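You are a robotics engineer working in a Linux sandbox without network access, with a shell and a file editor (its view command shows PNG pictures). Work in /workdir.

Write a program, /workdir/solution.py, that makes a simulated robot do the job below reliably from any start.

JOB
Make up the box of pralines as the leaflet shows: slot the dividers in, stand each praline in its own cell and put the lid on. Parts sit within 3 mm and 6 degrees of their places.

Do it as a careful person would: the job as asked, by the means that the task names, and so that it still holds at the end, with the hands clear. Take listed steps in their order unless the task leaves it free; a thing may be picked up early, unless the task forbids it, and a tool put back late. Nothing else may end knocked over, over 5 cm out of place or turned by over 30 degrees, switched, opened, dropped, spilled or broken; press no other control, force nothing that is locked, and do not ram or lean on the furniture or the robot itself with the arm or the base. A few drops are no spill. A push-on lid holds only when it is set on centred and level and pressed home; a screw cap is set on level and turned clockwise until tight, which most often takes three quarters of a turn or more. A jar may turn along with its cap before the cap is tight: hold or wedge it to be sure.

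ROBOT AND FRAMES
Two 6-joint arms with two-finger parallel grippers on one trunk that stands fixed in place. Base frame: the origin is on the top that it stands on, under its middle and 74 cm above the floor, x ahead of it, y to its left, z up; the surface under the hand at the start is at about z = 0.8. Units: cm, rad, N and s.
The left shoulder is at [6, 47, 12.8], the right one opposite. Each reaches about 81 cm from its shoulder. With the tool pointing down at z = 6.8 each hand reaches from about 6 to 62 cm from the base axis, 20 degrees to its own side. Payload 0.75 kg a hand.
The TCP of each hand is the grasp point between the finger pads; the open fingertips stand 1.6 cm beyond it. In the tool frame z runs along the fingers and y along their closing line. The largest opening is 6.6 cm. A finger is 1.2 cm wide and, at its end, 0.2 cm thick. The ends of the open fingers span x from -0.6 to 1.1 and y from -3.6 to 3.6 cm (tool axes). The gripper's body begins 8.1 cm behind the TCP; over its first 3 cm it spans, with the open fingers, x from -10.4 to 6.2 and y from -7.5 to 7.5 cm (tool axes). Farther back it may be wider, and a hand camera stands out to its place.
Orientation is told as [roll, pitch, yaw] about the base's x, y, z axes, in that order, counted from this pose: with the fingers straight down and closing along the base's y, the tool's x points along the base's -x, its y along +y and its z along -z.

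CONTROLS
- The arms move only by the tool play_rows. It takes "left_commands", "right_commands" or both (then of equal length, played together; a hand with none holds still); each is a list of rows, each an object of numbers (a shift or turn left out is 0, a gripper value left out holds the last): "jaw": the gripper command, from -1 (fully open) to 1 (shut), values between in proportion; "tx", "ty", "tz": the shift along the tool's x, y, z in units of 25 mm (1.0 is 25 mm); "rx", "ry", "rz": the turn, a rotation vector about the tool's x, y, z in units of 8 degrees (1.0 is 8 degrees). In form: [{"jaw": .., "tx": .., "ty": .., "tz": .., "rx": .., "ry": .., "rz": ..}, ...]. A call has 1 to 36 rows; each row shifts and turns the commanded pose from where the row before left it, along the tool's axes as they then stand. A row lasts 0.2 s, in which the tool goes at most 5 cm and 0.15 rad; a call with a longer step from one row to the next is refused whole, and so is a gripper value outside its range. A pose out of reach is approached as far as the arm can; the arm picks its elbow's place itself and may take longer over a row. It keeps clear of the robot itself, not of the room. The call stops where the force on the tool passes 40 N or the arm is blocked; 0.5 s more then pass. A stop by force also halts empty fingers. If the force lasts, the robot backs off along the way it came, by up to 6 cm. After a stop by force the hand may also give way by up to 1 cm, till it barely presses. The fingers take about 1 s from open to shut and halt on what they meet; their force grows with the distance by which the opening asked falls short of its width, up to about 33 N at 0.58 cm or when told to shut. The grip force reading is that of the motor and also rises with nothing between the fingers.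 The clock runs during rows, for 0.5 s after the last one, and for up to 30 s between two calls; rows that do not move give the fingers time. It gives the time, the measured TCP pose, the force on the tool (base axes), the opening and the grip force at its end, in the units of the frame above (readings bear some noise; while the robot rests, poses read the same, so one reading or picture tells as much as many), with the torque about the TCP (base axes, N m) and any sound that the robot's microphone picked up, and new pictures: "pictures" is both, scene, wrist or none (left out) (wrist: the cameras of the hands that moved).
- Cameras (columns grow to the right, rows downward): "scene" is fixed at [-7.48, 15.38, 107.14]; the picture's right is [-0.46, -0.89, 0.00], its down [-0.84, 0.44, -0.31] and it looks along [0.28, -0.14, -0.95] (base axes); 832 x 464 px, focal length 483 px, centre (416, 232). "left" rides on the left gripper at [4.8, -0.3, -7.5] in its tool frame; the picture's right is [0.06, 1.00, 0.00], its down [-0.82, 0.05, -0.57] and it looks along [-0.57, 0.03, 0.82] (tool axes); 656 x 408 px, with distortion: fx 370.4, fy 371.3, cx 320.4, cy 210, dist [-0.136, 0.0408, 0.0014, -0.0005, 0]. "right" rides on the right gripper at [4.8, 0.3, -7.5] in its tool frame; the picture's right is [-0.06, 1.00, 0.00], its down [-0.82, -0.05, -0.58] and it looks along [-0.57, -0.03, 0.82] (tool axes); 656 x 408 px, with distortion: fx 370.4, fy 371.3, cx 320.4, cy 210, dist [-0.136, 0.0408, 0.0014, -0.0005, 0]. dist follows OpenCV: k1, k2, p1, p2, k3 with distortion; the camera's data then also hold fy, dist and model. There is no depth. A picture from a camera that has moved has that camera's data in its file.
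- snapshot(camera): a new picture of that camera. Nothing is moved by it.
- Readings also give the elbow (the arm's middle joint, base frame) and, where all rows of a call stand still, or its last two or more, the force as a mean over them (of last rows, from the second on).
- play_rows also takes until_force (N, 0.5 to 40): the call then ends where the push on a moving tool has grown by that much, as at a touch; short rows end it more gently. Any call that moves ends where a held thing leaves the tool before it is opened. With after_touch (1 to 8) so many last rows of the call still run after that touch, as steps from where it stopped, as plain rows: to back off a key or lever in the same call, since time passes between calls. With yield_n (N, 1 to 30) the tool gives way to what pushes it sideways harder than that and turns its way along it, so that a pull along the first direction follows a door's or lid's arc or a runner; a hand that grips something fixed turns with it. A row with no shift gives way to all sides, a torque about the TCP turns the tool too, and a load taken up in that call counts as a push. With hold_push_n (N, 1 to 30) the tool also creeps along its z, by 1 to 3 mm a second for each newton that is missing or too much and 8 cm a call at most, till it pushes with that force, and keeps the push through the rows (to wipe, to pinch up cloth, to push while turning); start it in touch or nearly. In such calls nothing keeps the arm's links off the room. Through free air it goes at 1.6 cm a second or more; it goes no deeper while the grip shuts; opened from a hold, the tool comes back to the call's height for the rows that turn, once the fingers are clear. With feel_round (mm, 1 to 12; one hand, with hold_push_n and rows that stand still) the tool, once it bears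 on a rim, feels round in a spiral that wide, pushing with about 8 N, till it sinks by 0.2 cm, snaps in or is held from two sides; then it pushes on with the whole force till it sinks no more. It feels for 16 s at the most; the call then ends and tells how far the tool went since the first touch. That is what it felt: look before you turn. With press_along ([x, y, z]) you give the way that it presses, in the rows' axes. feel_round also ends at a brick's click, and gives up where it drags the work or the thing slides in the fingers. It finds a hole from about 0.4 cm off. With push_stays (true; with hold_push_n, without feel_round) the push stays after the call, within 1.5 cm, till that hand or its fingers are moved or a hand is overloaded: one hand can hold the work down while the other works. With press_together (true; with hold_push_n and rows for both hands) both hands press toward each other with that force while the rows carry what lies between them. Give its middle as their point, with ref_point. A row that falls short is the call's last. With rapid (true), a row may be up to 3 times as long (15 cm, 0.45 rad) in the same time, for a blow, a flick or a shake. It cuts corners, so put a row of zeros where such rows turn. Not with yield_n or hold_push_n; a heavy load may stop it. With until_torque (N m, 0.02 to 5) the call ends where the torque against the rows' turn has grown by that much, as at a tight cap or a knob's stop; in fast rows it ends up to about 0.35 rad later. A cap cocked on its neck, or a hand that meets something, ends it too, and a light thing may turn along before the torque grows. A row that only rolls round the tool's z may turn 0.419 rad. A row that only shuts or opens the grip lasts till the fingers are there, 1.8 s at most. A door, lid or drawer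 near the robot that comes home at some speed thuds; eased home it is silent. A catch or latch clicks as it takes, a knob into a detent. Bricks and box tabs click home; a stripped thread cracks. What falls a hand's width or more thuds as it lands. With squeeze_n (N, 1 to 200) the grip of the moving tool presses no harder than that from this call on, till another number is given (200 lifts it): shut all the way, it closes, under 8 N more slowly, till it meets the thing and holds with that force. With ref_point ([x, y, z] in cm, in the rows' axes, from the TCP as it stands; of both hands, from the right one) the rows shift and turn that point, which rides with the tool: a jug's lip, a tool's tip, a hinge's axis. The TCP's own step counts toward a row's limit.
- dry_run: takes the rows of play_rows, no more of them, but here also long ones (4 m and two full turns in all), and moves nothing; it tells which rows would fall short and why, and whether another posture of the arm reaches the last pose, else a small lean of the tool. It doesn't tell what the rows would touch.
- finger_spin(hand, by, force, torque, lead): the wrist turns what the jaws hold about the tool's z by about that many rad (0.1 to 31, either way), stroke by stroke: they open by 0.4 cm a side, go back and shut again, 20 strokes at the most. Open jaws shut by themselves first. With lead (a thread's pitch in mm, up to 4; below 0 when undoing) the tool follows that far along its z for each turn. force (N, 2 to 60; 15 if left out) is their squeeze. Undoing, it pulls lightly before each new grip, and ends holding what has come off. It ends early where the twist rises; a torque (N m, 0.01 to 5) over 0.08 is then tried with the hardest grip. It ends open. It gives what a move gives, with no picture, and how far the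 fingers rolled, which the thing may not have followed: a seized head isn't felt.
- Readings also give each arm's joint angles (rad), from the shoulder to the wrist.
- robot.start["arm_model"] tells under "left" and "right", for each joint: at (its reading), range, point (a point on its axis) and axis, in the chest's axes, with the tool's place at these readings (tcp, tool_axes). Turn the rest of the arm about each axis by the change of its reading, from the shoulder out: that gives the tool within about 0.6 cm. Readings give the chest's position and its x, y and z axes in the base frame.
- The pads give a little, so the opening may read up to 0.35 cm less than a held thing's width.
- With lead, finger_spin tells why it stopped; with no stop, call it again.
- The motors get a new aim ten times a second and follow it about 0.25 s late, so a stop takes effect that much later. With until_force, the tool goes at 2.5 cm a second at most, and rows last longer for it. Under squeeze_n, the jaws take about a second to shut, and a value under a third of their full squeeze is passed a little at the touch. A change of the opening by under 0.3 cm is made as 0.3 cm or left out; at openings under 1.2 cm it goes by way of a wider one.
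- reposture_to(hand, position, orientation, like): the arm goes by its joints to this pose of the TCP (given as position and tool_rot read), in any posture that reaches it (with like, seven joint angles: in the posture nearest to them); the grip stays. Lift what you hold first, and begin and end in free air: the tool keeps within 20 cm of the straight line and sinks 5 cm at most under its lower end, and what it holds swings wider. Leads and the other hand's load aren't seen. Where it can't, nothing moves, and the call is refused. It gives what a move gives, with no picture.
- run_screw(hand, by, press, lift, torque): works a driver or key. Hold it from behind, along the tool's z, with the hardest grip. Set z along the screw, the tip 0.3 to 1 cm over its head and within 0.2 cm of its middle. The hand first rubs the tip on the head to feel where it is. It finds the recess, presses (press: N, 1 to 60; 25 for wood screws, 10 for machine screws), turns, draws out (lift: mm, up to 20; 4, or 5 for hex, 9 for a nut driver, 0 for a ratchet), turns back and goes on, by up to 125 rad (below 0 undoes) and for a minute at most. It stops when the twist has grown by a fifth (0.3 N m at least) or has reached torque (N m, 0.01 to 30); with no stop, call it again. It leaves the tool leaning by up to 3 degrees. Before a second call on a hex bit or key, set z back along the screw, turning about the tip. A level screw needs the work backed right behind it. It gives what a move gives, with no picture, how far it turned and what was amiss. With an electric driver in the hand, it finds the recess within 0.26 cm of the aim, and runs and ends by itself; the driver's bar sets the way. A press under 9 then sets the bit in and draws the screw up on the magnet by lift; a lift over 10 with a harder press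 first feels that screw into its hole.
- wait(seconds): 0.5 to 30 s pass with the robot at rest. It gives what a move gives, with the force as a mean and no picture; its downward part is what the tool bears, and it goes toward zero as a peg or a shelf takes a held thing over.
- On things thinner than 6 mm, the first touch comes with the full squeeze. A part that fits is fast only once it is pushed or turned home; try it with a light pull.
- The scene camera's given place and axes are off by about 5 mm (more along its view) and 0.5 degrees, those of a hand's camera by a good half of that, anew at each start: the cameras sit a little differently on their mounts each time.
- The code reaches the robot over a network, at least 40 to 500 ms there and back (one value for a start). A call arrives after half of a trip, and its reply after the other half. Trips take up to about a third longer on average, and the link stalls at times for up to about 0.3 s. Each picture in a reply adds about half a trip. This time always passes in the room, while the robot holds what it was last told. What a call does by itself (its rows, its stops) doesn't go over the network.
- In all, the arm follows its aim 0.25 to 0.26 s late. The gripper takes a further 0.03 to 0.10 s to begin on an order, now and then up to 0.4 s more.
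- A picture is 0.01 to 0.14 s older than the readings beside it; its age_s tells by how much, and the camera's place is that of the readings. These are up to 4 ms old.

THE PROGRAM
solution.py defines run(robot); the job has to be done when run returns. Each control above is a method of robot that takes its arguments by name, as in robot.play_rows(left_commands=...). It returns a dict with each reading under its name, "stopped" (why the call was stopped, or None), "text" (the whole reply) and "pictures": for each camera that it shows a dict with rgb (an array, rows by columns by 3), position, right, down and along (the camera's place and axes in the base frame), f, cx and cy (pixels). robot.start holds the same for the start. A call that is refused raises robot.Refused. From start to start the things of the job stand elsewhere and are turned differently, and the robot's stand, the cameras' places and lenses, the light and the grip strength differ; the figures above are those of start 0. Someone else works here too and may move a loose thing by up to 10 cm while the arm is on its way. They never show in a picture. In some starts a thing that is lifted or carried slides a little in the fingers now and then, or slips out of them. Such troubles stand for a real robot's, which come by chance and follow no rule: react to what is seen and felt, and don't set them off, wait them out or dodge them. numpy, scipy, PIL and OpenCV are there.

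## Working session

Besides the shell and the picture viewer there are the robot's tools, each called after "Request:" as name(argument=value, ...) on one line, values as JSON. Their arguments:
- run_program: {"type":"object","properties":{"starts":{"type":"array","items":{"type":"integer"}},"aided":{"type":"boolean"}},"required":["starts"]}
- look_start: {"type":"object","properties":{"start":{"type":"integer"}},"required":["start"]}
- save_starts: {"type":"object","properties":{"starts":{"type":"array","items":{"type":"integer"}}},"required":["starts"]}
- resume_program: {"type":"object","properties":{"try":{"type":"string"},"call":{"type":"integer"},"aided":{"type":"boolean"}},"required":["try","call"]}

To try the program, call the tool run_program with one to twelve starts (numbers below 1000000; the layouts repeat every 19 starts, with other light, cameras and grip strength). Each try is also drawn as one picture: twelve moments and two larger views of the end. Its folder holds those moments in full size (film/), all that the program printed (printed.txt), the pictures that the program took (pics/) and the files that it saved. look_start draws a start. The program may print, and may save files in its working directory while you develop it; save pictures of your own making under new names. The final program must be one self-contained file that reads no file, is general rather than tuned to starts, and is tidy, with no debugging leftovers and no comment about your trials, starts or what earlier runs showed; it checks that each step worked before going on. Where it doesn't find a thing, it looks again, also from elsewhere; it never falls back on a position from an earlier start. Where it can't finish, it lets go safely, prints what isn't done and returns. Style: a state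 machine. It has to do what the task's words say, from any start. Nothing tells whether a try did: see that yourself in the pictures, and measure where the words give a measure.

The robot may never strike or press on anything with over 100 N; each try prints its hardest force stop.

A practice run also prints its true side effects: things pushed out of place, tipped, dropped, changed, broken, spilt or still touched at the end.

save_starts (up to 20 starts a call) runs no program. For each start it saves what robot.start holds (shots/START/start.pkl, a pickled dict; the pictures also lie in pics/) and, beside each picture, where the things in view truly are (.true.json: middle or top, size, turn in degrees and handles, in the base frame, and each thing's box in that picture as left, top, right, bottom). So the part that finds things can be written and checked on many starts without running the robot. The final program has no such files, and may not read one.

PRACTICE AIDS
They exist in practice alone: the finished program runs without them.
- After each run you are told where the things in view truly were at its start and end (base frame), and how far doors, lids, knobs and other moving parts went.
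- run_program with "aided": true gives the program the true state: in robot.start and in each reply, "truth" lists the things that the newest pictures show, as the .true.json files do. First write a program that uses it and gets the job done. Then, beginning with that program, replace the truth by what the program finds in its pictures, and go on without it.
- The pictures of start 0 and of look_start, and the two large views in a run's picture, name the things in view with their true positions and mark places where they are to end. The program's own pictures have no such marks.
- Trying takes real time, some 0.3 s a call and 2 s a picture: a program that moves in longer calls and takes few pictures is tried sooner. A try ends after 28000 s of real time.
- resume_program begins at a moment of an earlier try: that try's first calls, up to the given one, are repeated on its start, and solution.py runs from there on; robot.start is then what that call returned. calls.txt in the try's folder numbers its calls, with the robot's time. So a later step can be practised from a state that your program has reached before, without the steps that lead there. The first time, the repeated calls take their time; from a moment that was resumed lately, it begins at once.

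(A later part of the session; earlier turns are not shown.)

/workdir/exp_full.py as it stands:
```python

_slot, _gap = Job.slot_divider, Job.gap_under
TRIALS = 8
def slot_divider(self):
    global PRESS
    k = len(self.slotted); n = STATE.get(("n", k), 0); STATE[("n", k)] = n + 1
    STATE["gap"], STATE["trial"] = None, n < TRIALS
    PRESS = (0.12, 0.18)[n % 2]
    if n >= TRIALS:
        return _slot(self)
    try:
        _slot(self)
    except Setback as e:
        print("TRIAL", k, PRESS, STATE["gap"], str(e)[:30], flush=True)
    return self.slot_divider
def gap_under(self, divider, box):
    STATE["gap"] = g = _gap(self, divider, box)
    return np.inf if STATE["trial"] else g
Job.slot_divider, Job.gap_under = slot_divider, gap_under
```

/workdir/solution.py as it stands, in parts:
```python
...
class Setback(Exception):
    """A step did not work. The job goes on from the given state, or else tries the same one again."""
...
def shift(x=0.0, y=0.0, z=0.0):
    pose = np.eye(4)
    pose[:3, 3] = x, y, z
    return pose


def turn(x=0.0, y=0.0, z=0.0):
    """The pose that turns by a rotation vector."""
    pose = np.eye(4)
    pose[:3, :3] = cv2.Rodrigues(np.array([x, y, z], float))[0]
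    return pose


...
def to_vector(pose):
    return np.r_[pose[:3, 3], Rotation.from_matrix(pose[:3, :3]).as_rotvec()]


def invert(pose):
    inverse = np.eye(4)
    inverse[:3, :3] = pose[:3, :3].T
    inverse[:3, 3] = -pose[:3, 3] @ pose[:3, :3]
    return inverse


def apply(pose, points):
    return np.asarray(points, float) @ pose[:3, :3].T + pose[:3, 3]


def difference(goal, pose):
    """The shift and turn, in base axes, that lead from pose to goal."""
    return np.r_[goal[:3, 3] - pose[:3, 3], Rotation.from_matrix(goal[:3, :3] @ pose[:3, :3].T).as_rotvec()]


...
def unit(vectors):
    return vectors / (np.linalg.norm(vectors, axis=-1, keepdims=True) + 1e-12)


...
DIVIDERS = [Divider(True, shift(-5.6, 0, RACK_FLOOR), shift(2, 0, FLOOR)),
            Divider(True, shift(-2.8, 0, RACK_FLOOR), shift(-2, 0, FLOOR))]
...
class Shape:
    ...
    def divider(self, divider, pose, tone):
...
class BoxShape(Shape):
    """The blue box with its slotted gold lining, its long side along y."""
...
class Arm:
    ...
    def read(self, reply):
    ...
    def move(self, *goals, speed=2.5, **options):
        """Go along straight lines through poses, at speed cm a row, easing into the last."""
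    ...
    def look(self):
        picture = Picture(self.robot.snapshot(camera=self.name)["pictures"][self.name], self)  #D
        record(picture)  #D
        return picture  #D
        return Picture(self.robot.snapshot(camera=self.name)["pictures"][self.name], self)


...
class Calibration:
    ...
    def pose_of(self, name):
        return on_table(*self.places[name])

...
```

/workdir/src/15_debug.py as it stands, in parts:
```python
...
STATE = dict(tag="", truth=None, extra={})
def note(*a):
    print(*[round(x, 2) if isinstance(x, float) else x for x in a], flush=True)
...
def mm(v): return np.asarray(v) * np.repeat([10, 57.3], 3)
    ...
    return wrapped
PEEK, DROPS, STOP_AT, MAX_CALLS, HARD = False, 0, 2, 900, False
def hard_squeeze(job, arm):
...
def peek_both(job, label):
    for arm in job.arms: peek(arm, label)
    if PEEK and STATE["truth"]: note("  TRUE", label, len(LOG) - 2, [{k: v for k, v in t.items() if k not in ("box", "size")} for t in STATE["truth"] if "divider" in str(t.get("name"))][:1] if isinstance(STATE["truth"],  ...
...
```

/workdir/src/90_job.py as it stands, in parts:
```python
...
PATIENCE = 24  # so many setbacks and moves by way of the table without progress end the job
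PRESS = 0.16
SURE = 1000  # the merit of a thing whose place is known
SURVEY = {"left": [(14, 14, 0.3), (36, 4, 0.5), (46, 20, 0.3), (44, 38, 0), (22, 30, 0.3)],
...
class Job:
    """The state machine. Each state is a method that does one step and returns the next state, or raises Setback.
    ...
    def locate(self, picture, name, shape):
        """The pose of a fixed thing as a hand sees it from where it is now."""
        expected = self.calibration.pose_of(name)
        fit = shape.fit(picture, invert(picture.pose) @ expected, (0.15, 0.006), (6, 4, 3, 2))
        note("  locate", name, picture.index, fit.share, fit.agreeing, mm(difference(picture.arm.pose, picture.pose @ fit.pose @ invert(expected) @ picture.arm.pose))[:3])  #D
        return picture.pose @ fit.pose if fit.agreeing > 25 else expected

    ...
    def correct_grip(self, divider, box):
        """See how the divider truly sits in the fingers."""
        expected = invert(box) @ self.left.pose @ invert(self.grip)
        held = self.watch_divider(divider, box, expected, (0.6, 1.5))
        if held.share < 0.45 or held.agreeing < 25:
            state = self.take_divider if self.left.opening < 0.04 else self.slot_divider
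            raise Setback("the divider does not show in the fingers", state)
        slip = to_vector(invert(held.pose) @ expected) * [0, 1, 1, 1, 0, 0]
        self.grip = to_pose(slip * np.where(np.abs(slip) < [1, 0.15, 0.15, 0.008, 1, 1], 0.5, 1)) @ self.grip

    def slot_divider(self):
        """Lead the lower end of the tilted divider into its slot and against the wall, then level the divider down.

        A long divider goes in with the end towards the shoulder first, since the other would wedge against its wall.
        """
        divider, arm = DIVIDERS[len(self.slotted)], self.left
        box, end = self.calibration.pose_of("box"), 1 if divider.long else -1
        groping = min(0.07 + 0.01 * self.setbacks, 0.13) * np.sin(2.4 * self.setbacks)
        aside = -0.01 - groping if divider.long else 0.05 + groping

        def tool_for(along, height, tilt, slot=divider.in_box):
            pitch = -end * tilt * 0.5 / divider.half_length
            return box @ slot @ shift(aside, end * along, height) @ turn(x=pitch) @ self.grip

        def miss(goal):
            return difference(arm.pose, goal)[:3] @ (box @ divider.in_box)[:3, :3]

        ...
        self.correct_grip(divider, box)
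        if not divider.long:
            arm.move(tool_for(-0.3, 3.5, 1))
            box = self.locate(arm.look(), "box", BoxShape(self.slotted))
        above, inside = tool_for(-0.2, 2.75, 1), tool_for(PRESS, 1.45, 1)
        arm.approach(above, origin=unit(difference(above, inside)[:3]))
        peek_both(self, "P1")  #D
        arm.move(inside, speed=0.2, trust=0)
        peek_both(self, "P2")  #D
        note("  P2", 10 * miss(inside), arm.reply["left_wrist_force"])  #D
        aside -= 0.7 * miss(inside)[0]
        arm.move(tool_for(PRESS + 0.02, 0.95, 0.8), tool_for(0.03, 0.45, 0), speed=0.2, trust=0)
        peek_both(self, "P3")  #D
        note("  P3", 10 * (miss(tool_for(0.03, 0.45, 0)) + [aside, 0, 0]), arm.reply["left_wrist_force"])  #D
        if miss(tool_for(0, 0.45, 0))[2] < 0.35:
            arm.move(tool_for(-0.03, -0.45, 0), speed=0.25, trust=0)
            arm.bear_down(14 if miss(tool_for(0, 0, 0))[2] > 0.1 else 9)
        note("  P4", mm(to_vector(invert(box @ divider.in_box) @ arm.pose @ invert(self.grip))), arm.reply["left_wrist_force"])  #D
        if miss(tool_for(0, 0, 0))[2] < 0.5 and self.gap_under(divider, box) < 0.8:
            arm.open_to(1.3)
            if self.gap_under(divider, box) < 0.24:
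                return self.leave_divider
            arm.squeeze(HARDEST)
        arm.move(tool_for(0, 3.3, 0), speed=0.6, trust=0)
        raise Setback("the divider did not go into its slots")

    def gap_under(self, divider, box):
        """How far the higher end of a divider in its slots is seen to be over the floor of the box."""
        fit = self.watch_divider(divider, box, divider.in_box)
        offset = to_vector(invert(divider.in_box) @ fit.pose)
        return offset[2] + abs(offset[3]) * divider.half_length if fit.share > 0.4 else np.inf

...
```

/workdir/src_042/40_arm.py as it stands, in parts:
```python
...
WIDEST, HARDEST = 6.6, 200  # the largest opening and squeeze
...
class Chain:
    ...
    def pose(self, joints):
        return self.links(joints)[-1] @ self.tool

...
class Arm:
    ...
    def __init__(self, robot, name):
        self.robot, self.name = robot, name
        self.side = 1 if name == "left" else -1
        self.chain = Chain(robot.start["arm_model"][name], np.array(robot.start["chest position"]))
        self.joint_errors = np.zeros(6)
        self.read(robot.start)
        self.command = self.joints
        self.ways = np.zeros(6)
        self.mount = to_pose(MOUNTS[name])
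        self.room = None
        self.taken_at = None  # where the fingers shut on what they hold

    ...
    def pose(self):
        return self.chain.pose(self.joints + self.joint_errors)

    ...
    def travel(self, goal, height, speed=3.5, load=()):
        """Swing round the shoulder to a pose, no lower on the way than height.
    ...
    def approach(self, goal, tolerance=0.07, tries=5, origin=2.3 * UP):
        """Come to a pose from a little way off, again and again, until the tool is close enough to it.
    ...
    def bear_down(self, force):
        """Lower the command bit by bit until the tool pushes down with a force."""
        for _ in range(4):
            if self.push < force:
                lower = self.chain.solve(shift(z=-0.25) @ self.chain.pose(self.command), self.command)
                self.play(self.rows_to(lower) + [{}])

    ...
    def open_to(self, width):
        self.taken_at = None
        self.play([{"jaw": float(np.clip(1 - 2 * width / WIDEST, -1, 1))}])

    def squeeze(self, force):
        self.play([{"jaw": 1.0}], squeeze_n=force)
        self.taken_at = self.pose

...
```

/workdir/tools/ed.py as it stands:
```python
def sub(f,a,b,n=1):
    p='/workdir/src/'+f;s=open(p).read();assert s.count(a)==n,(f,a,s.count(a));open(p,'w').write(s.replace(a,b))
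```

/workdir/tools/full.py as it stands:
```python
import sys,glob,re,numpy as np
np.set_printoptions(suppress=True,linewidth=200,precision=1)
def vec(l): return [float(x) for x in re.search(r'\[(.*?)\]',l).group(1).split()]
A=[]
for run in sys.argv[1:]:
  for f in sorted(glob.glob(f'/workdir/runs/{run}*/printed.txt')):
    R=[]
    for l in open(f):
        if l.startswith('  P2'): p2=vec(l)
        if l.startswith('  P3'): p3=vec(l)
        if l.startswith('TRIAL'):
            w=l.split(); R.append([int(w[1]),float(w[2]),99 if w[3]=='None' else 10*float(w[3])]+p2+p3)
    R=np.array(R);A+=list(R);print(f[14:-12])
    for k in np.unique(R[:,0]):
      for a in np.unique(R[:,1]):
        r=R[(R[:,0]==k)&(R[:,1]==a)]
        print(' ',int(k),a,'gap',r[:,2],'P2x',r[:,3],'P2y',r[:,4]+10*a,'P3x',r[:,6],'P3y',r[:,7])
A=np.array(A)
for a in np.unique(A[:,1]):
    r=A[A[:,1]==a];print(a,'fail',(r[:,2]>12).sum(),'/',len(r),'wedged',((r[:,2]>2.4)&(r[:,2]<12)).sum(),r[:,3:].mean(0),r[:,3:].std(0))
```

```bash
cd /workdir && python - <<'EOF'
exec(open('tools/ed.py').read())
sub('90_job.py','arm.move(tool_for(PRESS + 0.02, 0.95, 0.8), tool_for(0.03, 0.45, 0), speed=0.2, trust=0)','arm.move(tool_for(PRESS + 0.02, 0.95, 0.8), tool_for(0.06, 0.45, 0), speed=0.2, trust=0)')
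sub('90_job.py','miss(tool_for(0.03, 0.45, 0)) + [aside','miss(tool_for(0, 0.45, 0)) + [aside')
sub('90_job.py','arm.move(tool_for(-0.03, -0.45, 0), speed=0.25, trust=0)','arm.move(tool_for(0.08 if divider.long else 0, -0.45, 0), speed=0.25, trust=0)')
sub('90_job.py','self.gap_under(divider, box) < 0.8:','self.gap_under(divider, box) < 1.1:')
sub('15_debug.py','False, 0, 2, 900','False, 0, 5, 900')
EOF
sed -i 's/PRESS = (0.12, 0.18)\[n % 2\]/TRIALS = 10 if k < 2 else 4; STATE["trial"] = n < TRIALS; PRESS = ((0.12, 0.08) if k < 2 else (0.12, 0.2))[n % 2]/; s/^TRIALS = 8//; s/STATE\["gap"\], STATE\["trial"\] = None, n < TRIALS/STATE["gap"] = None/' exp_full.py; python build.py && cat exp_full.py >> solution.py && python -c "import ast;ast.parse(open('solution.py').read())"; cat exp_full.py
```

```text
_slot, _gap = Job.slot_divider, Job.gap_under

def slot_divider(self):
    global PRESS
    k = len(self.slotted); n = STATE.get(("n", k), 0); STATE[("n", k)] = n + 1
    STATE["gap"] = None
    TRIALS = 10 if k < 2 else 4; STATE["trial"] = n < TRIALS; PRESS = ((0.12, 0.08) if k < 2 else (0.12, 0.2))[n % 2]
    if n >= TRIALS:
        return _slot(self)
    try:
        _slot(self)
    except Setback as e:
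        print("TRIAL", k, PRESS, STATE["gap"], str(e)[:30], flush=True)
    return self.slot_divider
def gap_under(self, divider, box):
    STATE["gap"] = g = _gap(self, divider, box)
    return np.inf if STATE["trial"] else g
Job.slot_divider, Job.gap_under = slot_divider, gap_under
```

Request:
run_program(starts=[76005,57009,57017,76001])

```text
start 76005: the program ran to its end; ended at 1060 s after 582 calls; force stops 0; side effects: none; picture: runs/050_start76005/film.png
truly, at the start (base frame, cm): long divider middle [20.9, 21.0, 1.7], turned -90.0 degrees; long divider middle [23.7, 21.0, 1.7], turned -90.0 degrees; short divider middle [26.5, 21.0, 1.7], turned -90.0 degrees; short divider middle [29.3, 21.0, 1.7], turned -90.0 degrees; short divider middle [32.1, 21.0, 1.7], turned -90.0 degrees; dark praline middle [33.0, -33.9, 2.6], turned 144.0 degrees; dark praline middle [49.4, -21.5, 1.2], turned 129.0 degrees; dark praline middle [38.7, -50.4, 1.2], turned -10.0 degrees; dark praline middle [43.7, -24.3, 1.2], turned 51.0 degrees; cherry praline middle [45.7, -43.5, 1.3], turned -121.0 degrees; cherry praline middle [26.3, -49.3, 1.3], turned 65.0 degrees; cherry praline middle [26.7, -28.8, 2.7], turned 169.0 degrees; cherry praline middle [34.1, -26.1, 2.7], turned 69.0 degrees; pistachio praline middle [18.1, -28.9, 1.2], turned -99.0 degrees; pistachio praline middle [50.3, -10.5, 1.2], turned 175.0 degrees; layered praline middle [32.7, -52.0, 1.2], turned 80.0 degrees
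truly, at the end (base frame, cm): long divider middle [33.1, -5.1, 2.1], turned -90.0 degrees; long divider middle [29.1, -5.1, 2.1], turned -90.0 degrees; short divider middle [31.1, -9.1, 2.1], turned 0.0 degrees; short divider middle [31.1, -5.1, 2.1], turned 0.0 degrees; short divider middle [31.1, -1.1, 2.1], turned 0.0 degrees; dark praline middle [33.0, -33.9, 2.6], turned 144.0 degrees; dark praline middle [49.4, -21.5, 1.2], turned 129.0 degrees; dark praline middle [38.7, -50.4, 1.2], turned -10.0 degrees; dark praline middle [43.7, -24.3, 1.2], turned 51.0 degrees; cherry praline middle [45.7, -43.5, 1.3], turned -121.0 degrees; cherry praline middle [26.3, -49.3, 1.3], turned 65.0 degrees; cherry praline middle [26.7, -28.8, 2.7], turned 169.0 degrees; cherry praline middle [34.1, -26.1, 2.7], turned 69.0 degrees; pistachio praline middle [18.1, -28.9, 1.2], turned -99.0 degrees; pistachio praline middle [50.3, -10.5, 1.2], turned 175.0 degrees; layered praline middle [32.7, -52.0, 1.2], turned 80.0 degrees

start 57009: the program ran to its end; ended at 985 s after 516 calls; force stops 0; side effects: none; picture: runs/050_start57009/film.png
truly, at the start (base frame, cm): long divider middle [20.9, 36.0, 1.7], turned -90.0 degrees; long divider middle [23.7, 36.0, 1.7], turned -90.0 degrees; short divider middle [26.5, 36.0, 1.7], turned -90.0 degrees; short divider middle [29.3, 36.0, 1.7], turned -90.0 degrees; short divider middle [32.1, 36.0, 1.7], turned -90.0 degrees; dark praline middle [46.2, 9.8, 1.2], turned 78.0 degrees; dark praline middle [43.0, -29.1, 1.2], turned 59.0 degrees; dark praline middle [18.9, -21.6, 1.2], turned 97.0 degrees; dark praline middle [31.0, -12.9, 2.6], turned 112.0 degrees; cherry praline middle [20.0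, 14.2, 1.3], turned -4.0 degrees; cherry praline middle [42.8, -5.8, 1.3], turned -38.0 degrees; cherry praline middle [24.3, -2.0, 1.3], turned 99.0 degrees; cherry praline middle [29.2, -21.1, 2.7], turned -27.0 degrees; pistachio praline middle [24.6, -8.7, 2.6], turned -134.0 degrees; pistachio praline middle [49.9, -5.8, 1.2], turned -62.0 degrees; layered praline middle [36.9, -20.8, 2.6], turned 131.0 degrees
truly, at the end (base frame, cm): long divider middle [33.1, 10.0, 2.1], turned -90.0 degrees; long divider middle [29.1, 10.1, 2.1], turned -90.0 degrees; short divider middle [31.1, 6.1, 2.1], turned 0.0 degrees; short divider middle [31.1, 10.0, 2.1], turned 0.0 degrees; short divider middle [31.1, 14.0, 2.1], turned 0.0 degrees; dark praline middle [46.2, 9.8, 1.2], turned 78.0 degrees; dark praline middle [43.0, -29.1, 1.2], turned 59.0 degrees; dark praline middle [18.9, -21.6, 1.2], turned 97.0 degrees; dark praline middle [31.0, -12.9, 2.6], turned 112.0 degrees; cherry praline middle [20.0, 14.2, 1.3], turned -4.0 degrees; cherry praline middle [42.8, -5.8, 1.3], turned -38.0 degrees; cherry praline middle [24.3, -2.0, 1.3], turned 99.0 degrees; cherry praline middle [29.2, -21.1, 2.7], turned -27.0 degrees; pistachio praline middle [24.6, -8.7, 2.6], turned -134.0 degrees; pistachio praline middle [49.9, -5.8, 1.2], turned -62.0 degrees; layered praline middle [36.9, -20.8, 2.6], turned 131.0 degrees

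start 57017: the program ran to its end; ended at 1092 s after 602 calls; force stops 0; side effects: none; picture: runs/050_start57017/film.png
truly, at the start (base frame, cm): long divider middle [20.9, 21.0, 1.7], turned -90.0 degrees; long divider middle [23.7, 21.0, 1.7], turned -90.0 degrees; short divider middle [26.5, 21.0, 1.7], turned -90.0 degrees; short divider middle [29.3, 21.0, 1.7], turned -90.0 degrees; short divider middle [32.1, 21.0, 1.7], turned -90.0 degrees; dark praline middle [19.0, -22.2, 1.2], turned 19.0 degrees; dark praline middle [34.8, -48.7, 1.2], turned 77.0 degrees; dark praline middle [43.3, -50.9, 1.2], turned -57.0 degrees; dark praline middle [46.1, -42.0, 1.2], turned 8.0 degrees; cherry praline middle [11.8, -21.4, 1.3], turned -111.0 degrees; cherry praline middle [42.2, -18.4, 1.3], turned 144.0 degrees; cherry praline middle [23.9, -51.5, 1.3], turned -30.0 degrees; cherry praline middle [40.9, -40.5, 2.7], turned 50.0 degrees; pistachio praline middle [18.1, -35.3, 1.2], turned 41.0 degrees; pistachio praline middle [19.5, -15.4, 1.2], turned -32.0 degrees; layered praline middle [34.5, -30.1, 2.6], turned 103.0 degrees
truly, at the end (base frame, cm): long divider middle [33.1, -5.1, 2.1], turned -90.0 degrees; long divider middle [29.1, -5.1, 2.1], turned -90.0 degrees; short divider middle [31.0, -9.1, 2.1], turned 0.0 degrees; short divider middle [31.1, -5.1, 2.1], turned 0.0 degrees; short divider middle [31.1, -1.1, 2.1], turned 0.0 degrees; dark praline middle [19.0, -22.2, 1.2], turned 19.0 degrees; dark praline middle [34.8, -48.7, 1.2], turned 77.0 degrees; dark praline middle [43.3, -50.9, 1.2], turned -57.0 degrees; dark praline middle [46.1, -42.0, 1.2], turned 8.0 degrees; cherry praline middle [11.8,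 -21.4, 1.3], turned -111.0 degrees; cherry praline middle [42.2, -18.4, 1.3], turned 144.0 degrees; cherry praline middle [23.9, -51.5, 1.3], turned -30.0 degrees; cherry praline middle [40.9, -40.5, 2.7], turned 50.0 degrees; pistachio praline middle [18.1, -35.3, 1.2], turned 41.0 degrees; pistachio praline middle [19.5, -15.4, 1.2], turned -32.0 degrees; layered praline middle [34.5, -30.1, 2.6], turned 103.0 degrees

start 76001: the program ran to its end; ended at 947 s after 535 calls; force stops 0; side effects: none; picture: runs/050_start76001/film.png
truly, at the start (base frame, cm): long divider middle [10.9, 26.0, 1.7], turned -90.0 degrees; long divider middle [13.7, 26.0, 1.7], turned -90.0 degrees; short divider middle [16.5, 26.0, 1.7], turned -90.0 degrees; short divider middle [19.3, 26.0, 1.7], turned -90.0 degrees; short divider middle [22.1, 26.0, 1.7], turned -90.0 degrees; dark praline middle [36.3, -1.3, 1.2], turned -9.0 degrees; dark praline middle [6.1, -9.8, 1.2], turned 120.0 degrees; dark praline middle [24.8, -22.0, 2.6], turned 162.0 degrees; dark praline middle [35.2, -40.3, 1.2], turned -82.0 degrees; cherry praline middle [17.0, -34.1, 2.7], turned -167.0 degrees; cherry praline middle [39.0, -7.0, 1.3], turned -176.0 degrees; cherry praline middle [9.2, -28.2, 1.3], turned -84.0 degrees; cherry praline middle [33.6, -17.7, 1.3], turned 120.0 degrees; pistachio praline middle [39.1, -23.4, 1.2], turned 131.0 degrees; pistachio praline middle [6.8, -16.7, 1.2], turned 10.0 degrees; layered praline middle [1.8, -23.1, 1.2], turned -84.0 degrees
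truly, at the end (base frame, cm): long divider middle [23.1, 0.0, 2.1], turned -90.0 degrees; long divider middle [19.1, 0.0, 2.1], turned -90.0 degrees; short divider middle [21.1, -3.9, 2.1], turned 0.0 degrees; short divider middle [21.1, 0.1, 2.1], turned 0.0 degrees; short divider middle [21.1, 4.0, 2.1], turned 0.0 degrees; dark praline middle [36.3, -1.3, 1.2], turned -9.0 degrees; dark praline middle [6.1, -9.8, 1.2], turned 120.0 degrees; dark praline middle [24.8, -22.0, 2.6], turned 162.0 degrees; dark praline middle [35.2, -40.3, 1.2], turned -82.0 degrees; cherry praline middle [17.0, -34.1, 2.7], turned -167.0 degrees; cherry praline middle [39.0, -7.0, 1.3], turned -176.0 degrees; cherry praline middle [9.2, -28.2, 1.3], turned -84.0 degrees; cherry praline middle [33.6, -17.7, 1.3], turned 120.0 degrees; pistachio praline middle [39.1, -23.4, 1.2], turned 131.0 degrees; pistachio praline middle [6.8, -16.7, 1.2], turned 10.0 degrees; layered praline middle [1.8, -23.1, 1.2], turned -84.0 degrees
```

```bash
cd /workdir; sed -i 's/^for a in np.unique(A\[:,1\]):/for L,a in [(L,a) for L in (0,1) for a in np.unique(A[(A[:,0]<2)==L,1])]:/; s/r=A\[A\[:,1\]==a\];print(a,/r=A[(A[:,1]==a)\&((A[:,0]<2)==L)];print("long" if L else "short",a,/' tools/full.py; python tools/full.py 050 | sed 's/ P2y \[[^]]*\]//' | grep -E "^0|^long|^short|^  [01] |99"; grep -c ^Setback runs/050*/printed.txt
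```

```text
050_start57009
  0 0.08 gap [ 0.3 -0.   0.1  0.2  0.1] P2x [ 0.8  0.4  0.4 -1.4 -0.5] P3x [-1.4 -0.7 -0.9  0.2 -0.9] P3y [1.5 0.7 1.2 0.7 0.9]
  0 0.12 gap [0.4 0.4 0.1 0.4 0.4] P2x [ 0.1 -0.1 -0.8  0.1 -0.6] P3x [-1.6 -1.  -0.9 -1.3 -1. ] P3y [1.5 1.9 0.9 1.5 0.6]
  0 0.2 gap [] P2x [] P3x [] P3y []
  1 0.08 gap [ 0.5  0.5 99.   0.5  0.1] P2x [ 0.4  0.1 -1.4 -0.3 -0.2] P3x [-1.4 -0.6 -2.  -0.5 -0.5] P3y [ 1.1  1.3 -0.7  1.3  1.3]
  1 0.12 gap [ 0.1 -0.1 99.  99.  99. ] P2x [ 0.  -0.6 -0.7 -1.  -0.1] P3x [-0.3 -1.4 -0.6 -1.1 -1.1] P3y [ 1.5  1.  -0.2 -0.7  0.3]
  1 0.2 gap [] P2x [] P3x [] P3y []
  3 0.2 gap [99.   0.2] P2x [ 0.6 -0.8] P3x [-0.1  0.3] P3y [-1.3 -0.5]
050_start57017
  0 0.08 gap [0.4 0.5 0.2 6.6 0.3] P2x [-1.5  0.   0.1  0.2 -0.4] P3x [-0.4  0.2 -0.  -0.6 -0.7] P3y [1.6 1.  1.  1.4 1. ]
  0 0.12 gap [ 0.3  0.3 99.   0.3  0. ] P2x [0.7 0.1 0.5 0.1 0.1] P3x [-1.2 -0.4 -0.9 -0.3 -0.6] P3y [1.6 1.  0.5 1.9 1.1]
  0 0.2 gap [] P2x [] P3x [] P3y []
  1 0.08 gap [0.3 0.1 0.4 4.9 0.4] P2x [-0.8  1.1  0.1 -0.1  0.1] P3x [-0.5 -0.5 -0.6 -0.9 -0.2] P3y [1.2 0.9 1.3 1.7 1.2]
  1 0.12 gap [ 0.6  1.8 99.   5.4 -0. ] P2x [ 0.1 -0.6  0.1  0.9  1.5] P3x [-0.1 -0.3 -0.7 -0.6 -0.3] P3y [ 1.7  2.1 -0.2  1.9  0.8]
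  1 0.2 gap [] P2x [] P3x [] P3y []
  4 0.2 gap [99.   0.1] P2x [-1.2 -0.5] P3x [-1.1  0.8] P3y [-0.8 -0.1]
050_start76001
  0 0.08 gap [ 2.7  0.2  0.1 -0.2  0.3] P2x [-0.4 -0.2 -0.3  0.9  0.3] P3x [-0.8 -0.5 -0.7 -0.4 -0.4] P3y [0.8 0.8 0.6 1.  1.2]
  0 0.12 gap [ 0.2  0.3  0.3  0.3 -0.1] P2x [ 0.7 -0.8  0.5 -1.2 -0.2] P3x [-0.5 -0.6 -0.3  0.7  0.1] P3y [1.6 0.7 0.8 0.5 0.8]
  0 0.2 gap [] P2x [] P3x [] P3y []
  1 0.08 gap [-0.6  0.2 99.  99.  -0.5] P2x [ 1.2 -0.1 -0.9  0.6  0.2] P3x [-0.6 -0.3 -1.2 -1.2 -0.2] P3y [ 0.3  0.1 -1.7 -0.9  0.7]
  1 0.12 gap [ 0.5  0.6 99.  99.  -0.7] P2x [-0.8  0.3  0.2 -0.7  0. ] P3x [-0.2 -0.5 -0.7 -1.2 -0. ] P3y [ 0.6  0.  -0.8 -1.1 -0. ]
  1 0.2 gap [] P2x [] P3x [] P3y []
050_start76005
  0 0.08 gap [0.7 0.7 0.2 0.3 0.6] P2x [ 0.2  0.1  0.2 -0.1 -0.5] P3x [ 0.1  0.7  0.5  0.2 -0.2] P3y [0.4 0.7 0.9 0.6 0.5]
  0 0.12 gap [7.6 0.7 0.6 0.2 0.4] P2x [ 0.1 -0.5 -0.  -0.2  0.4] P3x [-0.2  0.4 -0.2 -0.1  0.2] P3y [1.2 0.2 1.6 0.9 1.2]
  0 0.2 gap [] P2x [] P3x [] P3y []
  1 0.08 gap [ 0.3  0.6  0.3 99.   0.1] P2x [ 0.3 -0.6 -1.   0.3  0.3] P3x [-0.8 -0.6 -1.2 -0.7 -0.2] P3y [ 1.   0.8 -0.  -0.6  0.5]
  1 0.12 gap [0.2 0.5 0.1 0.5 0.2] P2x [-0.1 -0.  -0.9  0.2  0. ] P3x [-0.3 -0.3 -0.7 -0.4  0.4] P3y [1.3 0.4 0.5 0.2 0.6]
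  1 0.2 gap [] P2x [] P3x [] P3y []
short 0.12 fail 0 / 24 wedged 0 [ 0.   0.7 -0.   0.3 -0.5 -0.6] [0.5 0.5 1.5 0.4 0.5 1.2]
short 0.2 fail 2 / 24 wedged 0 [-0.3  0.9  0.4  0.3 -0.8 -0.4] [0.5 0.8 1.3 0.5 0.4 2.1]
long 0.08 fail 4 / 40 wedged 3 [-0.1 -0.5  0.7 -0.5  0.7  0.8] [0.6 0.6 1.1 0.5 0.7 2. ]
long 0.12 fail 7 / 40 wedged 2 [-0.1 -0.7  1.1 -0.5  0.8  0.9] [0.6 0.6 1.3 0.5 0.8 2.3]
runs/050_start57009/printed.txt:1
runs/050_start57017/printed.txt:2
runs/050_start76001/printed.txt:1
runs/050_start76005/printed.txt:1
```

```bash
cd /workdir && python - <<'EOF'
exec(open('tools/ed.py').read())
sub('90_job.py','aside = -0.01 - groping if divider.long else 0.05 + groping','aside = ASIDE - groping if divider.long else 0.05 + groping')
sub('90_job.py','PRESS = 0.16\n','PRESS, ASIDE = 0.11, -0.01\n')
sub('90_job.py','''        peek_both(self, "P2")  #D\n''','''        ends(self, divider, box, "E2")  #D\n''')
sub('90_job.py','''        peek_both(self, "P3")  #D\n''','''        ends(self, divider, box, "E3")  #D\n''')
sub('15_debug.py','False, 0, 5, 900','False, 0, 2, 900')
open('src/15_debug.py','a').write('''def ends(job, divider, box, label):
    if not STATE.get("ends"): return
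    now = job.locate(job.left.look(), "box", BoxShape(job.slotted))
    d = invert(now @ divider.in_box) @ job.left.pose @ invert(job.grip)
    note("  " + label, "near,far xyz", 10 * np.r_[apply(d, np.array([0, 8.2, 0])) - [0, 8.2, 0], apply(d, np.array([0, -8.2, 0])) + [0, 8.2, 0]], "box moved", mm(to_vector(invert(box) @ now))[[0, 1, 5]])
''')
EOF
cat > exp_full.py <<'EOF'

_slot, _gap = Job.slot_divider, Job.gap_under
STATE["ends"] = True
def slot_divider(self):
    global ASIDE
    k = len(self.slotted); n = STATE.get(("n", k), 0); STATE[("n", k)] = n + 1
    STATE["gap"] = None
    TRIALS = (4, 16)[k]; STATE["trial"] = n < TRIALS; ASIDE = (-0.01, 0.05)[n % 2]
    if n >= TRIALS:
        return _slot(self)
    try:
        _slot(self)
    except Setback as e:
        print("TRIAL", k, ASIDE, STATE["gap"], str(e)[:30], flush=True)
    return self.slot_divider
def gap_under(self, divider, box):
    STATE["gap"] = g = _gap(self, divider, box)
    return np.inf if STATE["trial"] else g
Job.slot_divider, Job.gap_under = slot_divider, gap_under
EOF
python build.py && cat exp_full.py >> solution.py && python -c "import ast;ast.parse(open('solution.py').read())"
```

```text
(no output)
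```

Request:
run_program(starts=[57009,76001,57017])

```text
start 57009: the program ran to its end; ended at 578 s after 335 calls; force stops 0; side effects: none; picture: runs/051_start57009/film.png
truly, at the start (base frame, cm): long divider middle [20.9, 36.0, 1.7], turned -90.0 degrees; long divider middle [23.7, 36.0, 1.7], turned -90.0 degrees; short divider middle [26.5, 36.0, 1.7], turned -90.0 degrees; short divider middle [29.3, 36.0, 1.7], turned -90.0 degrees; short divider middle [32.1, 36.0, 1.7], turned -90.0 degrees; dark praline middle [46.2, 9.8, 1.2], turned 78.0 degrees; dark praline middle [43.0, -29.1, 1.2], turned 59.0 degrees; dark praline middle [18.9, -21.6, 1.2], turned 97.0 degrees; dark praline middle [31.0, -12.9, 2.6], turned 112.0 degrees; cherry praline middle [20.0, 14.2, 1.3], turned -4.0 degrees; cherry praline middle [42.8, -5.8, 1.3], turned -38.0 degrees; cherry praline middle [24.3, -2.0, 1.3], turned 99.0 degrees; cherry praline middle [29.2, -21.1, 2.7], turned -27.0 degrees; pistachio praline middle [24.6, -8.7, 2.6], turned -134.0 degrees; pistachio praline middle [49.9, -5.8, 1.2], turned -62.0 degrees; layered praline middle [36.9, -20.8, 2.6], turned 131.0 degrees
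truly, at the end (base frame, cm): long divider middle [33.0, 10.1, 2.1], turned -90.0 degrees; long divider middle [29.0, 10.0, 2.1], turned -90.0 degrees; short divider middle [26.5, 36.0, 1.7], turned -90.0 degrees; short divider middle [29.3, 36.0, 1.7], turned -90.0 degrees; short divider middle [32.1, 36.0, 1.7], turned -90.0 degrees; dark praline middle [46.2, 9.8, 1.2], turned 78.0 degrees; dark praline middle [43.0, -29.1, 1.2], turned 59.0 degrees; dark praline middle [18.9, -21.6, 1.2], turned 97.0 degrees; dark praline middle [31.0, -12.9, 2.6], turned 112.0 degrees; cherry praline middle [20.0, 14.2, 1.3], turned -4.0 degrees; cherry praline middle [42.8, -5.8, 1.3], turned -38.0 degrees; cherry praline middle [24.3, -2.0, 1.3], turned 99.0 degrees; cherry praline middle [29.2, -21.1, 2.7], turned -27.0 degrees; pistachio praline middle [24.6, -8.7, 2.6], turned -134.0 degrees; pistachio praline middle [49.9, -5.8, 1.2], turned -62.0 degrees; layered praline middle [36.9, -20.8, 2.6], turned 131.0 degrees

start 76001: the program ran to its end; ended at 560 s after 349 calls; force stops 0; side effects: none; picture: runs/051_start76001/film.png
truly, at the start (base frame, cm): long divider middle [10.9, 26.0, 1.7], turned -90.0 degrees; long divider middle [13.7, 26.0, 1.7], turned -90.0 degrees; short divider middle [16.5, 26.0, 1.7], turned -90.0 degrees; short divider middle [19.3, 26.0, 1.7], turned -90.0 degrees; short divider middle [22.1, 26.0, 1.7], turned -90.0 degrees; dark praline middle [36.3, -1.3, 1.2], turned -9.0 degrees; dark praline middle [6.1, -9.8, 1.2], turned 120.0 degrees; dark praline middle [24.8, -22.0, 2.6], turned 162.0 degrees; dark praline middle [35.2, -40.3, 1.2], turned -82.0 degrees; cherry praline middle [17.0,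 -34.1, 2.7], turned -167.0 degrees; cherry praline middle [39.0, -7.0, 1.3], turned -176.0 degrees; cherry praline middle [9.2, -28.2, 1.3], turned -84.0 degrees; cherry praline middle [33.6, -17.7, 1.3], turned 120.0 degrees; pistachio praline middle [39.1, -23.4, 1.2], turned 131.0 degrees; pistachio praline middle [6.8, -16.7, 1.2], turned 10.0 degrees; layered praline middle [1.8, -23.1, 1.2], turned -84.0 degrees
truly, at the end (base frame, cm): long divider middle [23.1, 0.2, 2.1], turned -90.0 degrees; long divider middle [19.0, 0.1, 2.1], turned -90.0 degrees; short divider middle [16.5, 26.0, 1.7], turned -90.0 degrees; short divider middle [19.3, 26.0, 1.7], turned -90.0 degrees; short divider middle [22.1, 26.0, 1.7], turned -90.0 degrees; dark praline middle [36.3, -1.3, 1.2], turned -9.0 degrees; dark praline middle [6.1, -9.8, 1.2], turned 120.0 degrees; dark praline middle [24.8, -22.0, 2.6], turned 162.0 degrees; dark praline middle [35.2, -40.3, 1.2], turned -82.0 degrees; cherry praline middle [17.0, -34.1, 2.7], turned -167.0 degrees; cherry praline middle [39.0, -7.0, 1.3], turned -176.0 degrees; cherry praline middle [9.2, -28.2, 1.3], turned -84.0 degrees; cherry praline middle [33.6, -17.7, 1.3], turned 120.0 degrees; pistachio praline middle [39.1, -23.4, 1.2], turned 131.0 degrees; pistachio praline middle [6.8, -16.7, 1.2], turned 10.0 degrees; layered praline middle [1.8, -23.1, 1.2], turned -84.0 degrees

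start 57017: the program ran to its end; ended at 613 s after 355 calls; force stops 0; side effects: none; picture: runs/051_start57017/film.png
truly, at the start (base frame, cm): long divider middle [20.9, 21.0, 1.7], turned -90.0 degrees; long divider middle [23.7, 21.0, 1.7], turned -90.0 degrees; short divider middle [26.5, 21.0, 1.7], turned -90.0 degrees; short divider middle [29.3, 21.0, 1.7], turned -90.0 degrees; short divider middle [32.1, 21.0, 1.7], turned -90.0 degrees; dark praline middle [19.0, -22.2, 1.2], turned 19.0 degrees; dark praline middle [34.8, -48.7, 1.2], turned 77.0 degrees; dark praline middle [43.3, -50.9, 1.2], turned -57.0 degrees; dark praline middle [46.1, -42.0, 1.2], turned 8.0 degrees; cherry praline middle [11.8, -21.4, 1.3], turned -111.0 degrees; cherry praline middle [42.2, -18.4, 1.3], turned 144.0 degrees; cherry praline middle [23.9, -51.5, 1.3], turned -30.0 degrees; cherry praline middle [40.9, -40.5, 2.7], turned 50.0 degrees; pistachio praline middle [18.1, -35.3, 1.2], turned 41.0 degrees; pistachio praline middle [19.5, -15.4, 1.2], turned -32.0 degrees; layered praline middle [34.5, -30.1, 2.6], turned 103.0 degrees
truly, at the end (base frame, cm): long divider middle [33.0, -5.1, 2.1], turned -90.0 degrees; long divider middle [29.1, -5.1, 2.1], turned -90.0 degrees; short divider middle [26.5, 21.0, 1.7], turned -90.0 degrees; short divider middle [29.3, 21.0, 1.7], turned -90.0 degrees; short divider middle [32.1, 21.0, 1.7], turned -90.0 degrees; dark praline middle [19.0, -22.2, 1.2], turned 19.0 degrees; dark praline middle [34.8, -48.7, 1.2], turned 77.0 degrees; dark praline middle [43.3, -50.9, 1.2], turned -57.0 degrees; dark praline middle [46.1, -42.0, 1.2], turned 8.0 degrees; cherry praline middle [11.8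, -21.4, 1.3], turned -111.0 degrees; cherry praline middle [42.2, -18.4, 1.3], turned 144.0 degrees; cherry praline middle [23.9, -51.5, 1.3], turned -30.0 degrees; cherry praline middle [40.9, -40.5, 2.7], turned 50.0 degrees; pistachio praline middle [18.1, -35.3, 1.2], turned 41.0 degrees; pistachio praline middle [19.5, -15.4, 1.2], turned -32.0 degrees; layered praline middle [34.5, -30.1, 2.6], turned 103.0 degrees
```

```bash
cd /workdir; cat > tools/ends.py <<'EOF'
import sys,glob,re,numpy as np
np.set_printoptions(suppress=True,linewidth=200,precision=1,sign=' ')
def vecs(l): return [[float(x) for x in g.split()] for g in re.findall(r'\[(.*?)\]',l)]
for f in sorted(glob.glob(f'/workdir/runs/{sys.argv[1]}*/printed.txt')):
    print(f[14:-12])
    for l in open(f):
        if l.startswith('  E2'): e2=vecs(l)
        if l.startswith('  E3'): e3=vecs(l)
        if l.startswith('TRIAL'):
            w=l.split(); print(w[1],w[2][-2:],'FAIL' if w[3]=='None' else 'ok  ',' '.join('%4.1f'%x for x in np.array(e2[0])[[0,3,1,5]]),'|',' '.join('%4.1f'%x for x in e2[1]),'||',' '.join('%4.1f'%x for x in np.array(e3[0])[[0,3,1]]),'|',' '.join('%4.1f'%x for x in e3[1]))
EOF
echo "k aside res E2: nearx farx y farz | box x y yaw || E3 nearx farx y | box"; python tools/ends.py 051
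```

```text
k aside res E2: nearx farx y farz | box x y yaw || E3 nearx farx y | box
051_start57009
0 01 ok   -0.0 -0.3  0.3 18.0 | -0.1  0.9  0.1 || -2.1 -2.0  1.4 |  1.0  0.3  0.0
0 05 ok    0.3 -0.3  0.3 19.4 |  0.2 -0.1 -0.1 || -2.4 -2.7  1.2 |  1.8 -0.7 -0.0
0 01 ok   -1.1 -1.3  0.5 20.6 | -0.2  0.1 -0.1 || -2.4 -2.8  1.4 |  1.7 -0.6 -0.1
0 05 ok    0.6  0.8 -0.8 21.1 | -0.2  0.5 -0.0 || -1.2 -2.3  1.4 |  1.1 -0.0  0.1
1 01 ok   -1.0  0.1  0.5 16.1 |  0.6 -0.2 -0.3 || -0.6 -0.9  1.4 |  0.1 -0.2 -0.1
1 05 FAIL  1.1  1.0 -0.6 26.6 | -0.7 -1.2 -0.1 ||  0.8  1.5 -0.5 | -0.5 -1.4 -0.1
1 01 ok   -0.3 -0.1  0.2 19.8 | -0.3  0.2  0.0 || -2.3 -2.7  0.8 |  1.4  0.8 -0.1
1 05 ok    0.5  1.2  0.3 19.6 | -0.0  0.1 -0.1 || -2.3 -2.7  1.1 |  1.7  0.2  0.0
1 01 ok    0.8 -0.3 -1.7 25.4 | -0.9  0.3  0.3 || -0.9 -3.0 -1.2 |  0.4 -0.0  0.4
1 05 ok   -0.4 -0.2  0.2 19.6 |  0.0  0.1  0.1 || -0.2 -0.7  0.8 | -0.3 -0.4 -0.1
1 01 ok   -0.4 -1.2  0.3 20.1 | -0.4  0.1  0.0 || -0.3 -0.7  0.7 | -0.7 -0.2 -0.1
1 05 ok    0.6  0.9  0.4 20.2 | -0.3 -0.2 -0.0 || -0.1 -0.1  0.8 | -0.2  0.0 -0.1
1 01 ok   -0.4  0.0  0.1 19.2 | -0.1 -0.1  0.0 || -0.5 -0.6  0.8 | -1.0 -0.3 -0.1
1 05 ok   -0.9 -0.3  0.1 18.9 |  0.7  0.2 -0.2 || -2.2 -2.6  1.0 |  2.0 -0.2  0.0
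1 01 ok    0.4 -0.2 -0.1 24.1 | -1.4 -0.9  0.1 ||  0.4 -0.1  0.2 | -1.6 -0.9  0.1
1 05 ok   -0.1  0.2  0.0 20.1 |  0.0  0.2  0.0 || -2.0 -3.1  0.4 |  1.3 -0.2  0.1
1 01 ok   -0.3 -0.4  0.1 19.9 | -0.1  0.3  0.1 || -0.4 -0.8  0.6 | -0.5  0.1 -0.1
1 05 ok   -1.0  0.4  0.0 18.4 |  0.6  0.3 -0.3 || -2.2 -2.9  0.9 |  1.8 -0.2  0.0
1 01 ok    0.5 -0.0  0.1 20.2 |  0.0  0.4  0.0 || -0.5 -0.8  0.5 | -0.7 -0.1 -0.1
1 05 FAIL  1.1  0.9 -1.9 26.1 | -0.7 -0.4  0.0 ||  1.2  1.4 -2.0 | -0.4 -0.7 -0.0
051_start57017
0 01 FAIL  0.1  0.2 -0.2 20.3 | -0.5  0.0  0.1 ||  0.2  2.1  0.2 |  0.1  0.1 -0.1
0 05 FAIL  0.8  0.5 -2.1 24.3 | -0.2  0.2 -0.2 || -0.7 -3.1 -1.1 |  0.6 -0.9  0.0
0 01 ok    0.4  0.9  0.4 20.6 |  0.2  0.2 -0.1 || -0.4  0.1  1.4 | -0.1  1.1 -0.3
0 05 ok   -0.4 -0.7  0.7 18.7 |  0.4  0.3  0.2 ||  0.0  0.1  0.3 |  0.5  0.7 -0.1
1 01 FAIL -0.4  1.2 -1.1 19.9 | -0.6  1.0 -0.5 || -0.0  1.3 -0.8 | -0.7  0.0 -0.4
1 05 ok    1.1  1.4  0.6 20.4 | -0.3 -0.0 -0.1 || -0.1  0.3  1.1 | -0.5  0.7 -0.2
1 01 ok    0.2 -0.2  0.8 19.1 |  0.3  0.4  0.0 ||  0.1 -0.3  1.3 |  0.1  0.3  0.0
1 05 ok   -0.0  0.2 -0.1 21.6 |  0.0  0.3  0.1 || -0.0 -0.4  1.1 |  0.1  0.2  0.1
1 01 ok   -0.1  0.2  1.0 22.1 |  0.1  0.0 -0.0 ||  0.1 -0.4  1.4 |  0.1  0.1  0.0
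1 05 FAIL  1.0  0.7  1.0 20.6 |  0.0  0.0  0.0 || -0.3 -1.4  1.1 |  0.3 -0.7  0.1
1 01 ok    0.2  0.3  1.0 20.5 | -0.1 -0.3 -0.1 ||  0.1 -0.3  2.0 | -0.2 -0.5 -0.0
1 05 FAIL -0.5 -0.3 -1.5 21.3 |  0.0  0.8 -0.1 ||  0.4 -0.7 -0.5 |  0.6 -0.0 -0.0
1 01 FAIL -1.4 -1.7 -0.1 25.9 |  0.1  0.1 -0.1 ||  0.4  0.4  1.9 |  0.4 -0.4 -0.0
1 05 ok    0.4  0.5 -0.2 19.8 | -0.1  1.6 -0.0 ||  0.6 -0.0  0.4 |  0.2  1.8  0.0
1 01 ok    0.3  0.3  0.6 21.5 |  0.1 -0.4 -0.1 ||  0.1 -0.3  1.0 |  0.2  0.0  0.0
1 05 ok    0.3  0.6  0.3 20.6 |  0.3  0.1  0.0 ||  0.2  0.6  1.0 |  0.3  0.2  0.0
1 01 FAIL -1.4 -0.5 -0.7 27.4 | -0.2  0.2  0.0 || -1.0 -0.9  0.7 | -0.1  0.2 -0.1
1 05 ok    0.8  1.2 -0.1 20.4 |  0.2  0.3  0.1 ||  0.1 -0.5  0.9 |  0.4  0.2  0.0
1 01 ok    0.1 -0.0  0.2 20.9 | -0.1  0.3  0.0 ||  0.3 -0.7  1.5 | -0.0 -0.0  0.0
1 05 ok    0.3  1.1  0.6 22.1 |  0.0  0.2 -0.0 ||  0.0 -0.3  1.6 |  0.3  0.1 -0.1
051_start76001
0 01 ok    0.3  0.6  0.2 20.2 |  0.1  1.0 -0.0 || -0.2 -0.2  0.7 | -0.2  0.9  0.0
0 05 ok   -0.3 -0.3  0.2 20.2 |  0.0  0.1  0.1 || -0.6 -0.8  0.7 | -0.3  0.0  0.1
0 01 ok    0.0 -0.2  0.4 20.6 | -0.1  0.0  0.1 || -0.6 -0.7  0.8 | -0.1 -0.1  0.1
0 05 ok    0.1 -0.3  0.5 19.6 | -0.2  0.2 -0.0 || -0.1 -0.2  0.9 | -0.2  0.2  0.0
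1 01 ok   -0.1  0.7 -0.3 19.4 | -0.3  0.5 -0.1 || -0.2  0.2  0.3 |  0.1  0.1 -0.1
1 05 ok    0.2  0.7 -0.2 20.1 |  0.1  0.1 -0.1 || -0.1  0.3  0.3 |  0.0 -0.0 -0.0
1 01 ok    0.2 -0.1 -0.2 20.7 |  0.3 -0.1 -0.0 || -0.2 -0.6  0.2 |  0.2  0.2 -0.0
1 05 ok    0.3  0.1 -0.4 20.4 | -0.0  0.3  0.1 ||  0.0 -0.2  0.1 | -0.1  0.1  0.0
1 01 ok   -0.6 -0.5 -0.2 21.1 |  0.2  0.3  0.1 || -0.6 -0.5  0.2 |  0.1  0.3  0.0
1 05 ok    0.1  0.0 -0.2 19.9 |  0.2  0.1  0.1 ||  0.1 -0.3  0.3 |  0.3  0.1  0.1
1 01 ok   -0.7 -0.8 -0.2 21.3 | -0.1  0.3 -0.0 || -0.6 -0.7  0.2 | -0.1  0.1 -0.1
1 05 ok   -0.6 -1.0  0.1 20.1 |  0.0  0.1 -0.0 || -0.0  0.2  0.6 |  0.2 -0.2 -0.1
1 01 ok   -0.5 -1.0 -0.1 19.5 |  0.1  0.2  0.1 || -0.6 -0.4  0.4 |  0.2 -0.0  0.0
1 05 ok   -0.0  0.1 -0.2 17.7 |  0.4 -0.1 -0.1 || -0.6 -0.5  0.4 |  0.4 -0.0 -0.1
1 01 ok    0.5 -0.1 -0.1 19.5 |  0.2  0.1 -0.1 || -0.3 -0.5  0.2 |  0.1  0.0 -0.1
1 05 ok    0.6 -0.6 -0.1 20.3 |  0.2  0.3 -0.0 ||  0.0 -0.7  0.3 |  0.3  0.1 -0.0
1 01 ok    0.3  0.3 -0.1 22.1 |  0.1  0.1  0.0 || -0.4 -0.4  0.3 |  0.1 -0.0  0.0
1 05 ok    0.3 -0.3  0.2 22.1 | -0.2  0.3  0.0 ||  0.1 -0.4  0.4 |  0.1  0.0  0.1
1 01 ok   -0.5 -0.7 -0.2 19.6 |  0.1  0.1  0.1 || -0.3 -0.8  0.3 | -0.1 -0.1  0.0
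1 05 ok    0.4  0.2 -0.3 21.0 |  0.3  0.1  0.0 || -0.2 -0.6  0.1 |  0.2 -0.1 -0.1
```

```bash
cd /workdir && python - <<'EOF'
exec(open('tools/ed.py').read())
s=open('src/90_job.py').read()
a=s.index('    def slot_divider(self):'); b=s.index('    def gap_under')
new='''    def slot_divider(self):
        """Lead the lower end of the tilted divider into its slot and up to the wall, then level the divider down.

        After each setback the other end goes first, and a little to one side.
        """
        divider, arm = DIVIDERS[len(self.slotted)], self.left
        box, end = self.calibration.pose_of("box"), (1 if divider.long else -1) * (-1) ** self.setbacks
        groping = min(0.025 * self.setbacks, 0.12) * np.sin(2.4 * self.setbacks)
        aside = groping if divider.long else 0.04 + groping

        def tool_for(along, height, tilt, slot=divider.in_box):
            pitch = -end * tilt * 0.5 / divider.half_length
            return box @ slot @ shift(aside, end * along, height) @ turn(x=pitch) @ self.grip

        def miss(goal):
            return difference(arm.pose, goal)[:3] @ (box @ divider.in_box)[:3, :3]

        in_view = (divider if divider.long else DIVIDERS[2]).in_box
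        arm.travel(tool_for(-0.3, divider.show_height, 1, in_view), min(9, arm.pose[2, 3] + 1))
        box = self.locate(arm.look(), "box", BoxShape(self.slotted))
        self.correct_grip(divider, box)
        if not divider.long:
            arm.move(tool_for(-0.3, 3.5, 1))
            box = self.locate(arm.look(), "box", BoxShape(self.slotted))
        above, inside = tool_for(-0.2, 2.75, 1), tool_for(0.12, 1.45, 1)
        arm.approach(above, origin=unit(difference(above, inside)[:3]))
        arm.move(inside, speed=0.2, trust=0)
        note("  P2", 10 * miss(inside), arm.reply["left_wrist_force"])  #D
        aside -= 0.7 * miss(inside)[0]
        arm.move(tool_for(0.14, 0.95, 0.8), tool_for(0.05, 0.45, 0), speed=0.2, trust=0)
        note("  P3", 10 * (miss(tool_for(0, 0.45, 0)) + [aside, 0, 0]), arm.reply["left_wrist_force"])  #D
        if miss(tool_for(0, 0.45, 0))[2] < 0.35:
            arm.move(tool_for(0.05 * end, -0.45, 0), speed=0.25, trust=0)
            arm.bear_down(14 if miss(tool_for(0, 0, 0))[2] > 0.1 else 9)
        note("  P4", mm(to_vector(invert(box @ divider.in_box) @ arm.pose @ invert(self.grip))), arm.reply["left_wrist_force"])  #D
        if miss(tool_for(0, 0, 0))[2] < 0.5 and self.gap_under(divider, box) < 1.0:
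            arm.open_to(1.3)
            if self.gap_under(divider, box) < 0.24:
                return self.leave_divider
            arm.squeeze(HARDEST)
        arm.move(tool_for(0, 3.3, 0), speed=0.6, trust=0)
        raise Setback("the divider did not go into its slots")

'''
s=s[:a]+new+s[b:]
s=s.replace('PRESS, ASIDE = 0.11, -0.01\n','')
open('src/90_job.py','w').write(s)
sub('90_job.py','''0.008, 1, 1], 0.5, 1)) @ self.grip
''','''0.008, 1, 1], 0.5, 1)) @ self.grip
        self.left.taken_at = self.calibration.pose_of("rack") @ divider.in_rack @ self.grip
''')
sub('40_arm.py','self.taken_at = None  # where the fingers shut on what they hold','self.taken_at = None  # the pose in which what the fingers hold would be back where it was taken')
sub('15_debug.py','False, 0, 2, 900','False, 0, 5, 1500')
EOF
cat > exp_full.py <<'EOF'

_slot, _gap = Job.slot_divider, Job.gap_under
def slot_divider(self):
    k = len(self.slotted); n = STATE.get(("n", k), 0); STATE[("n", k)] = n + 1
    STATE["gap"] = None
    STATE["trial"] = n < 5
    if n >= 5:
        return _slot(self)
    try:
        _slot(self)
    except Setback as e:
        print("TRIAL", k, self.setbacks % 2, STATE["gap"], str(e)[:30], flush=True)
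    self.setbacks += 1
    return self.slot_divider
def gap_under(self, divider, box):
    STATE["gap"] = g = _gap(self, divider, box)
    return np.inf if STATE["trial"] else g
Job.slot_divider, Job.gap_under = slot_divider, gap_under
EOF
python build.py && cat exp_full.py >> solution.py && python -c "import ast;ast.parse(open('solution.py').read())"
```

```text
(no output)
```

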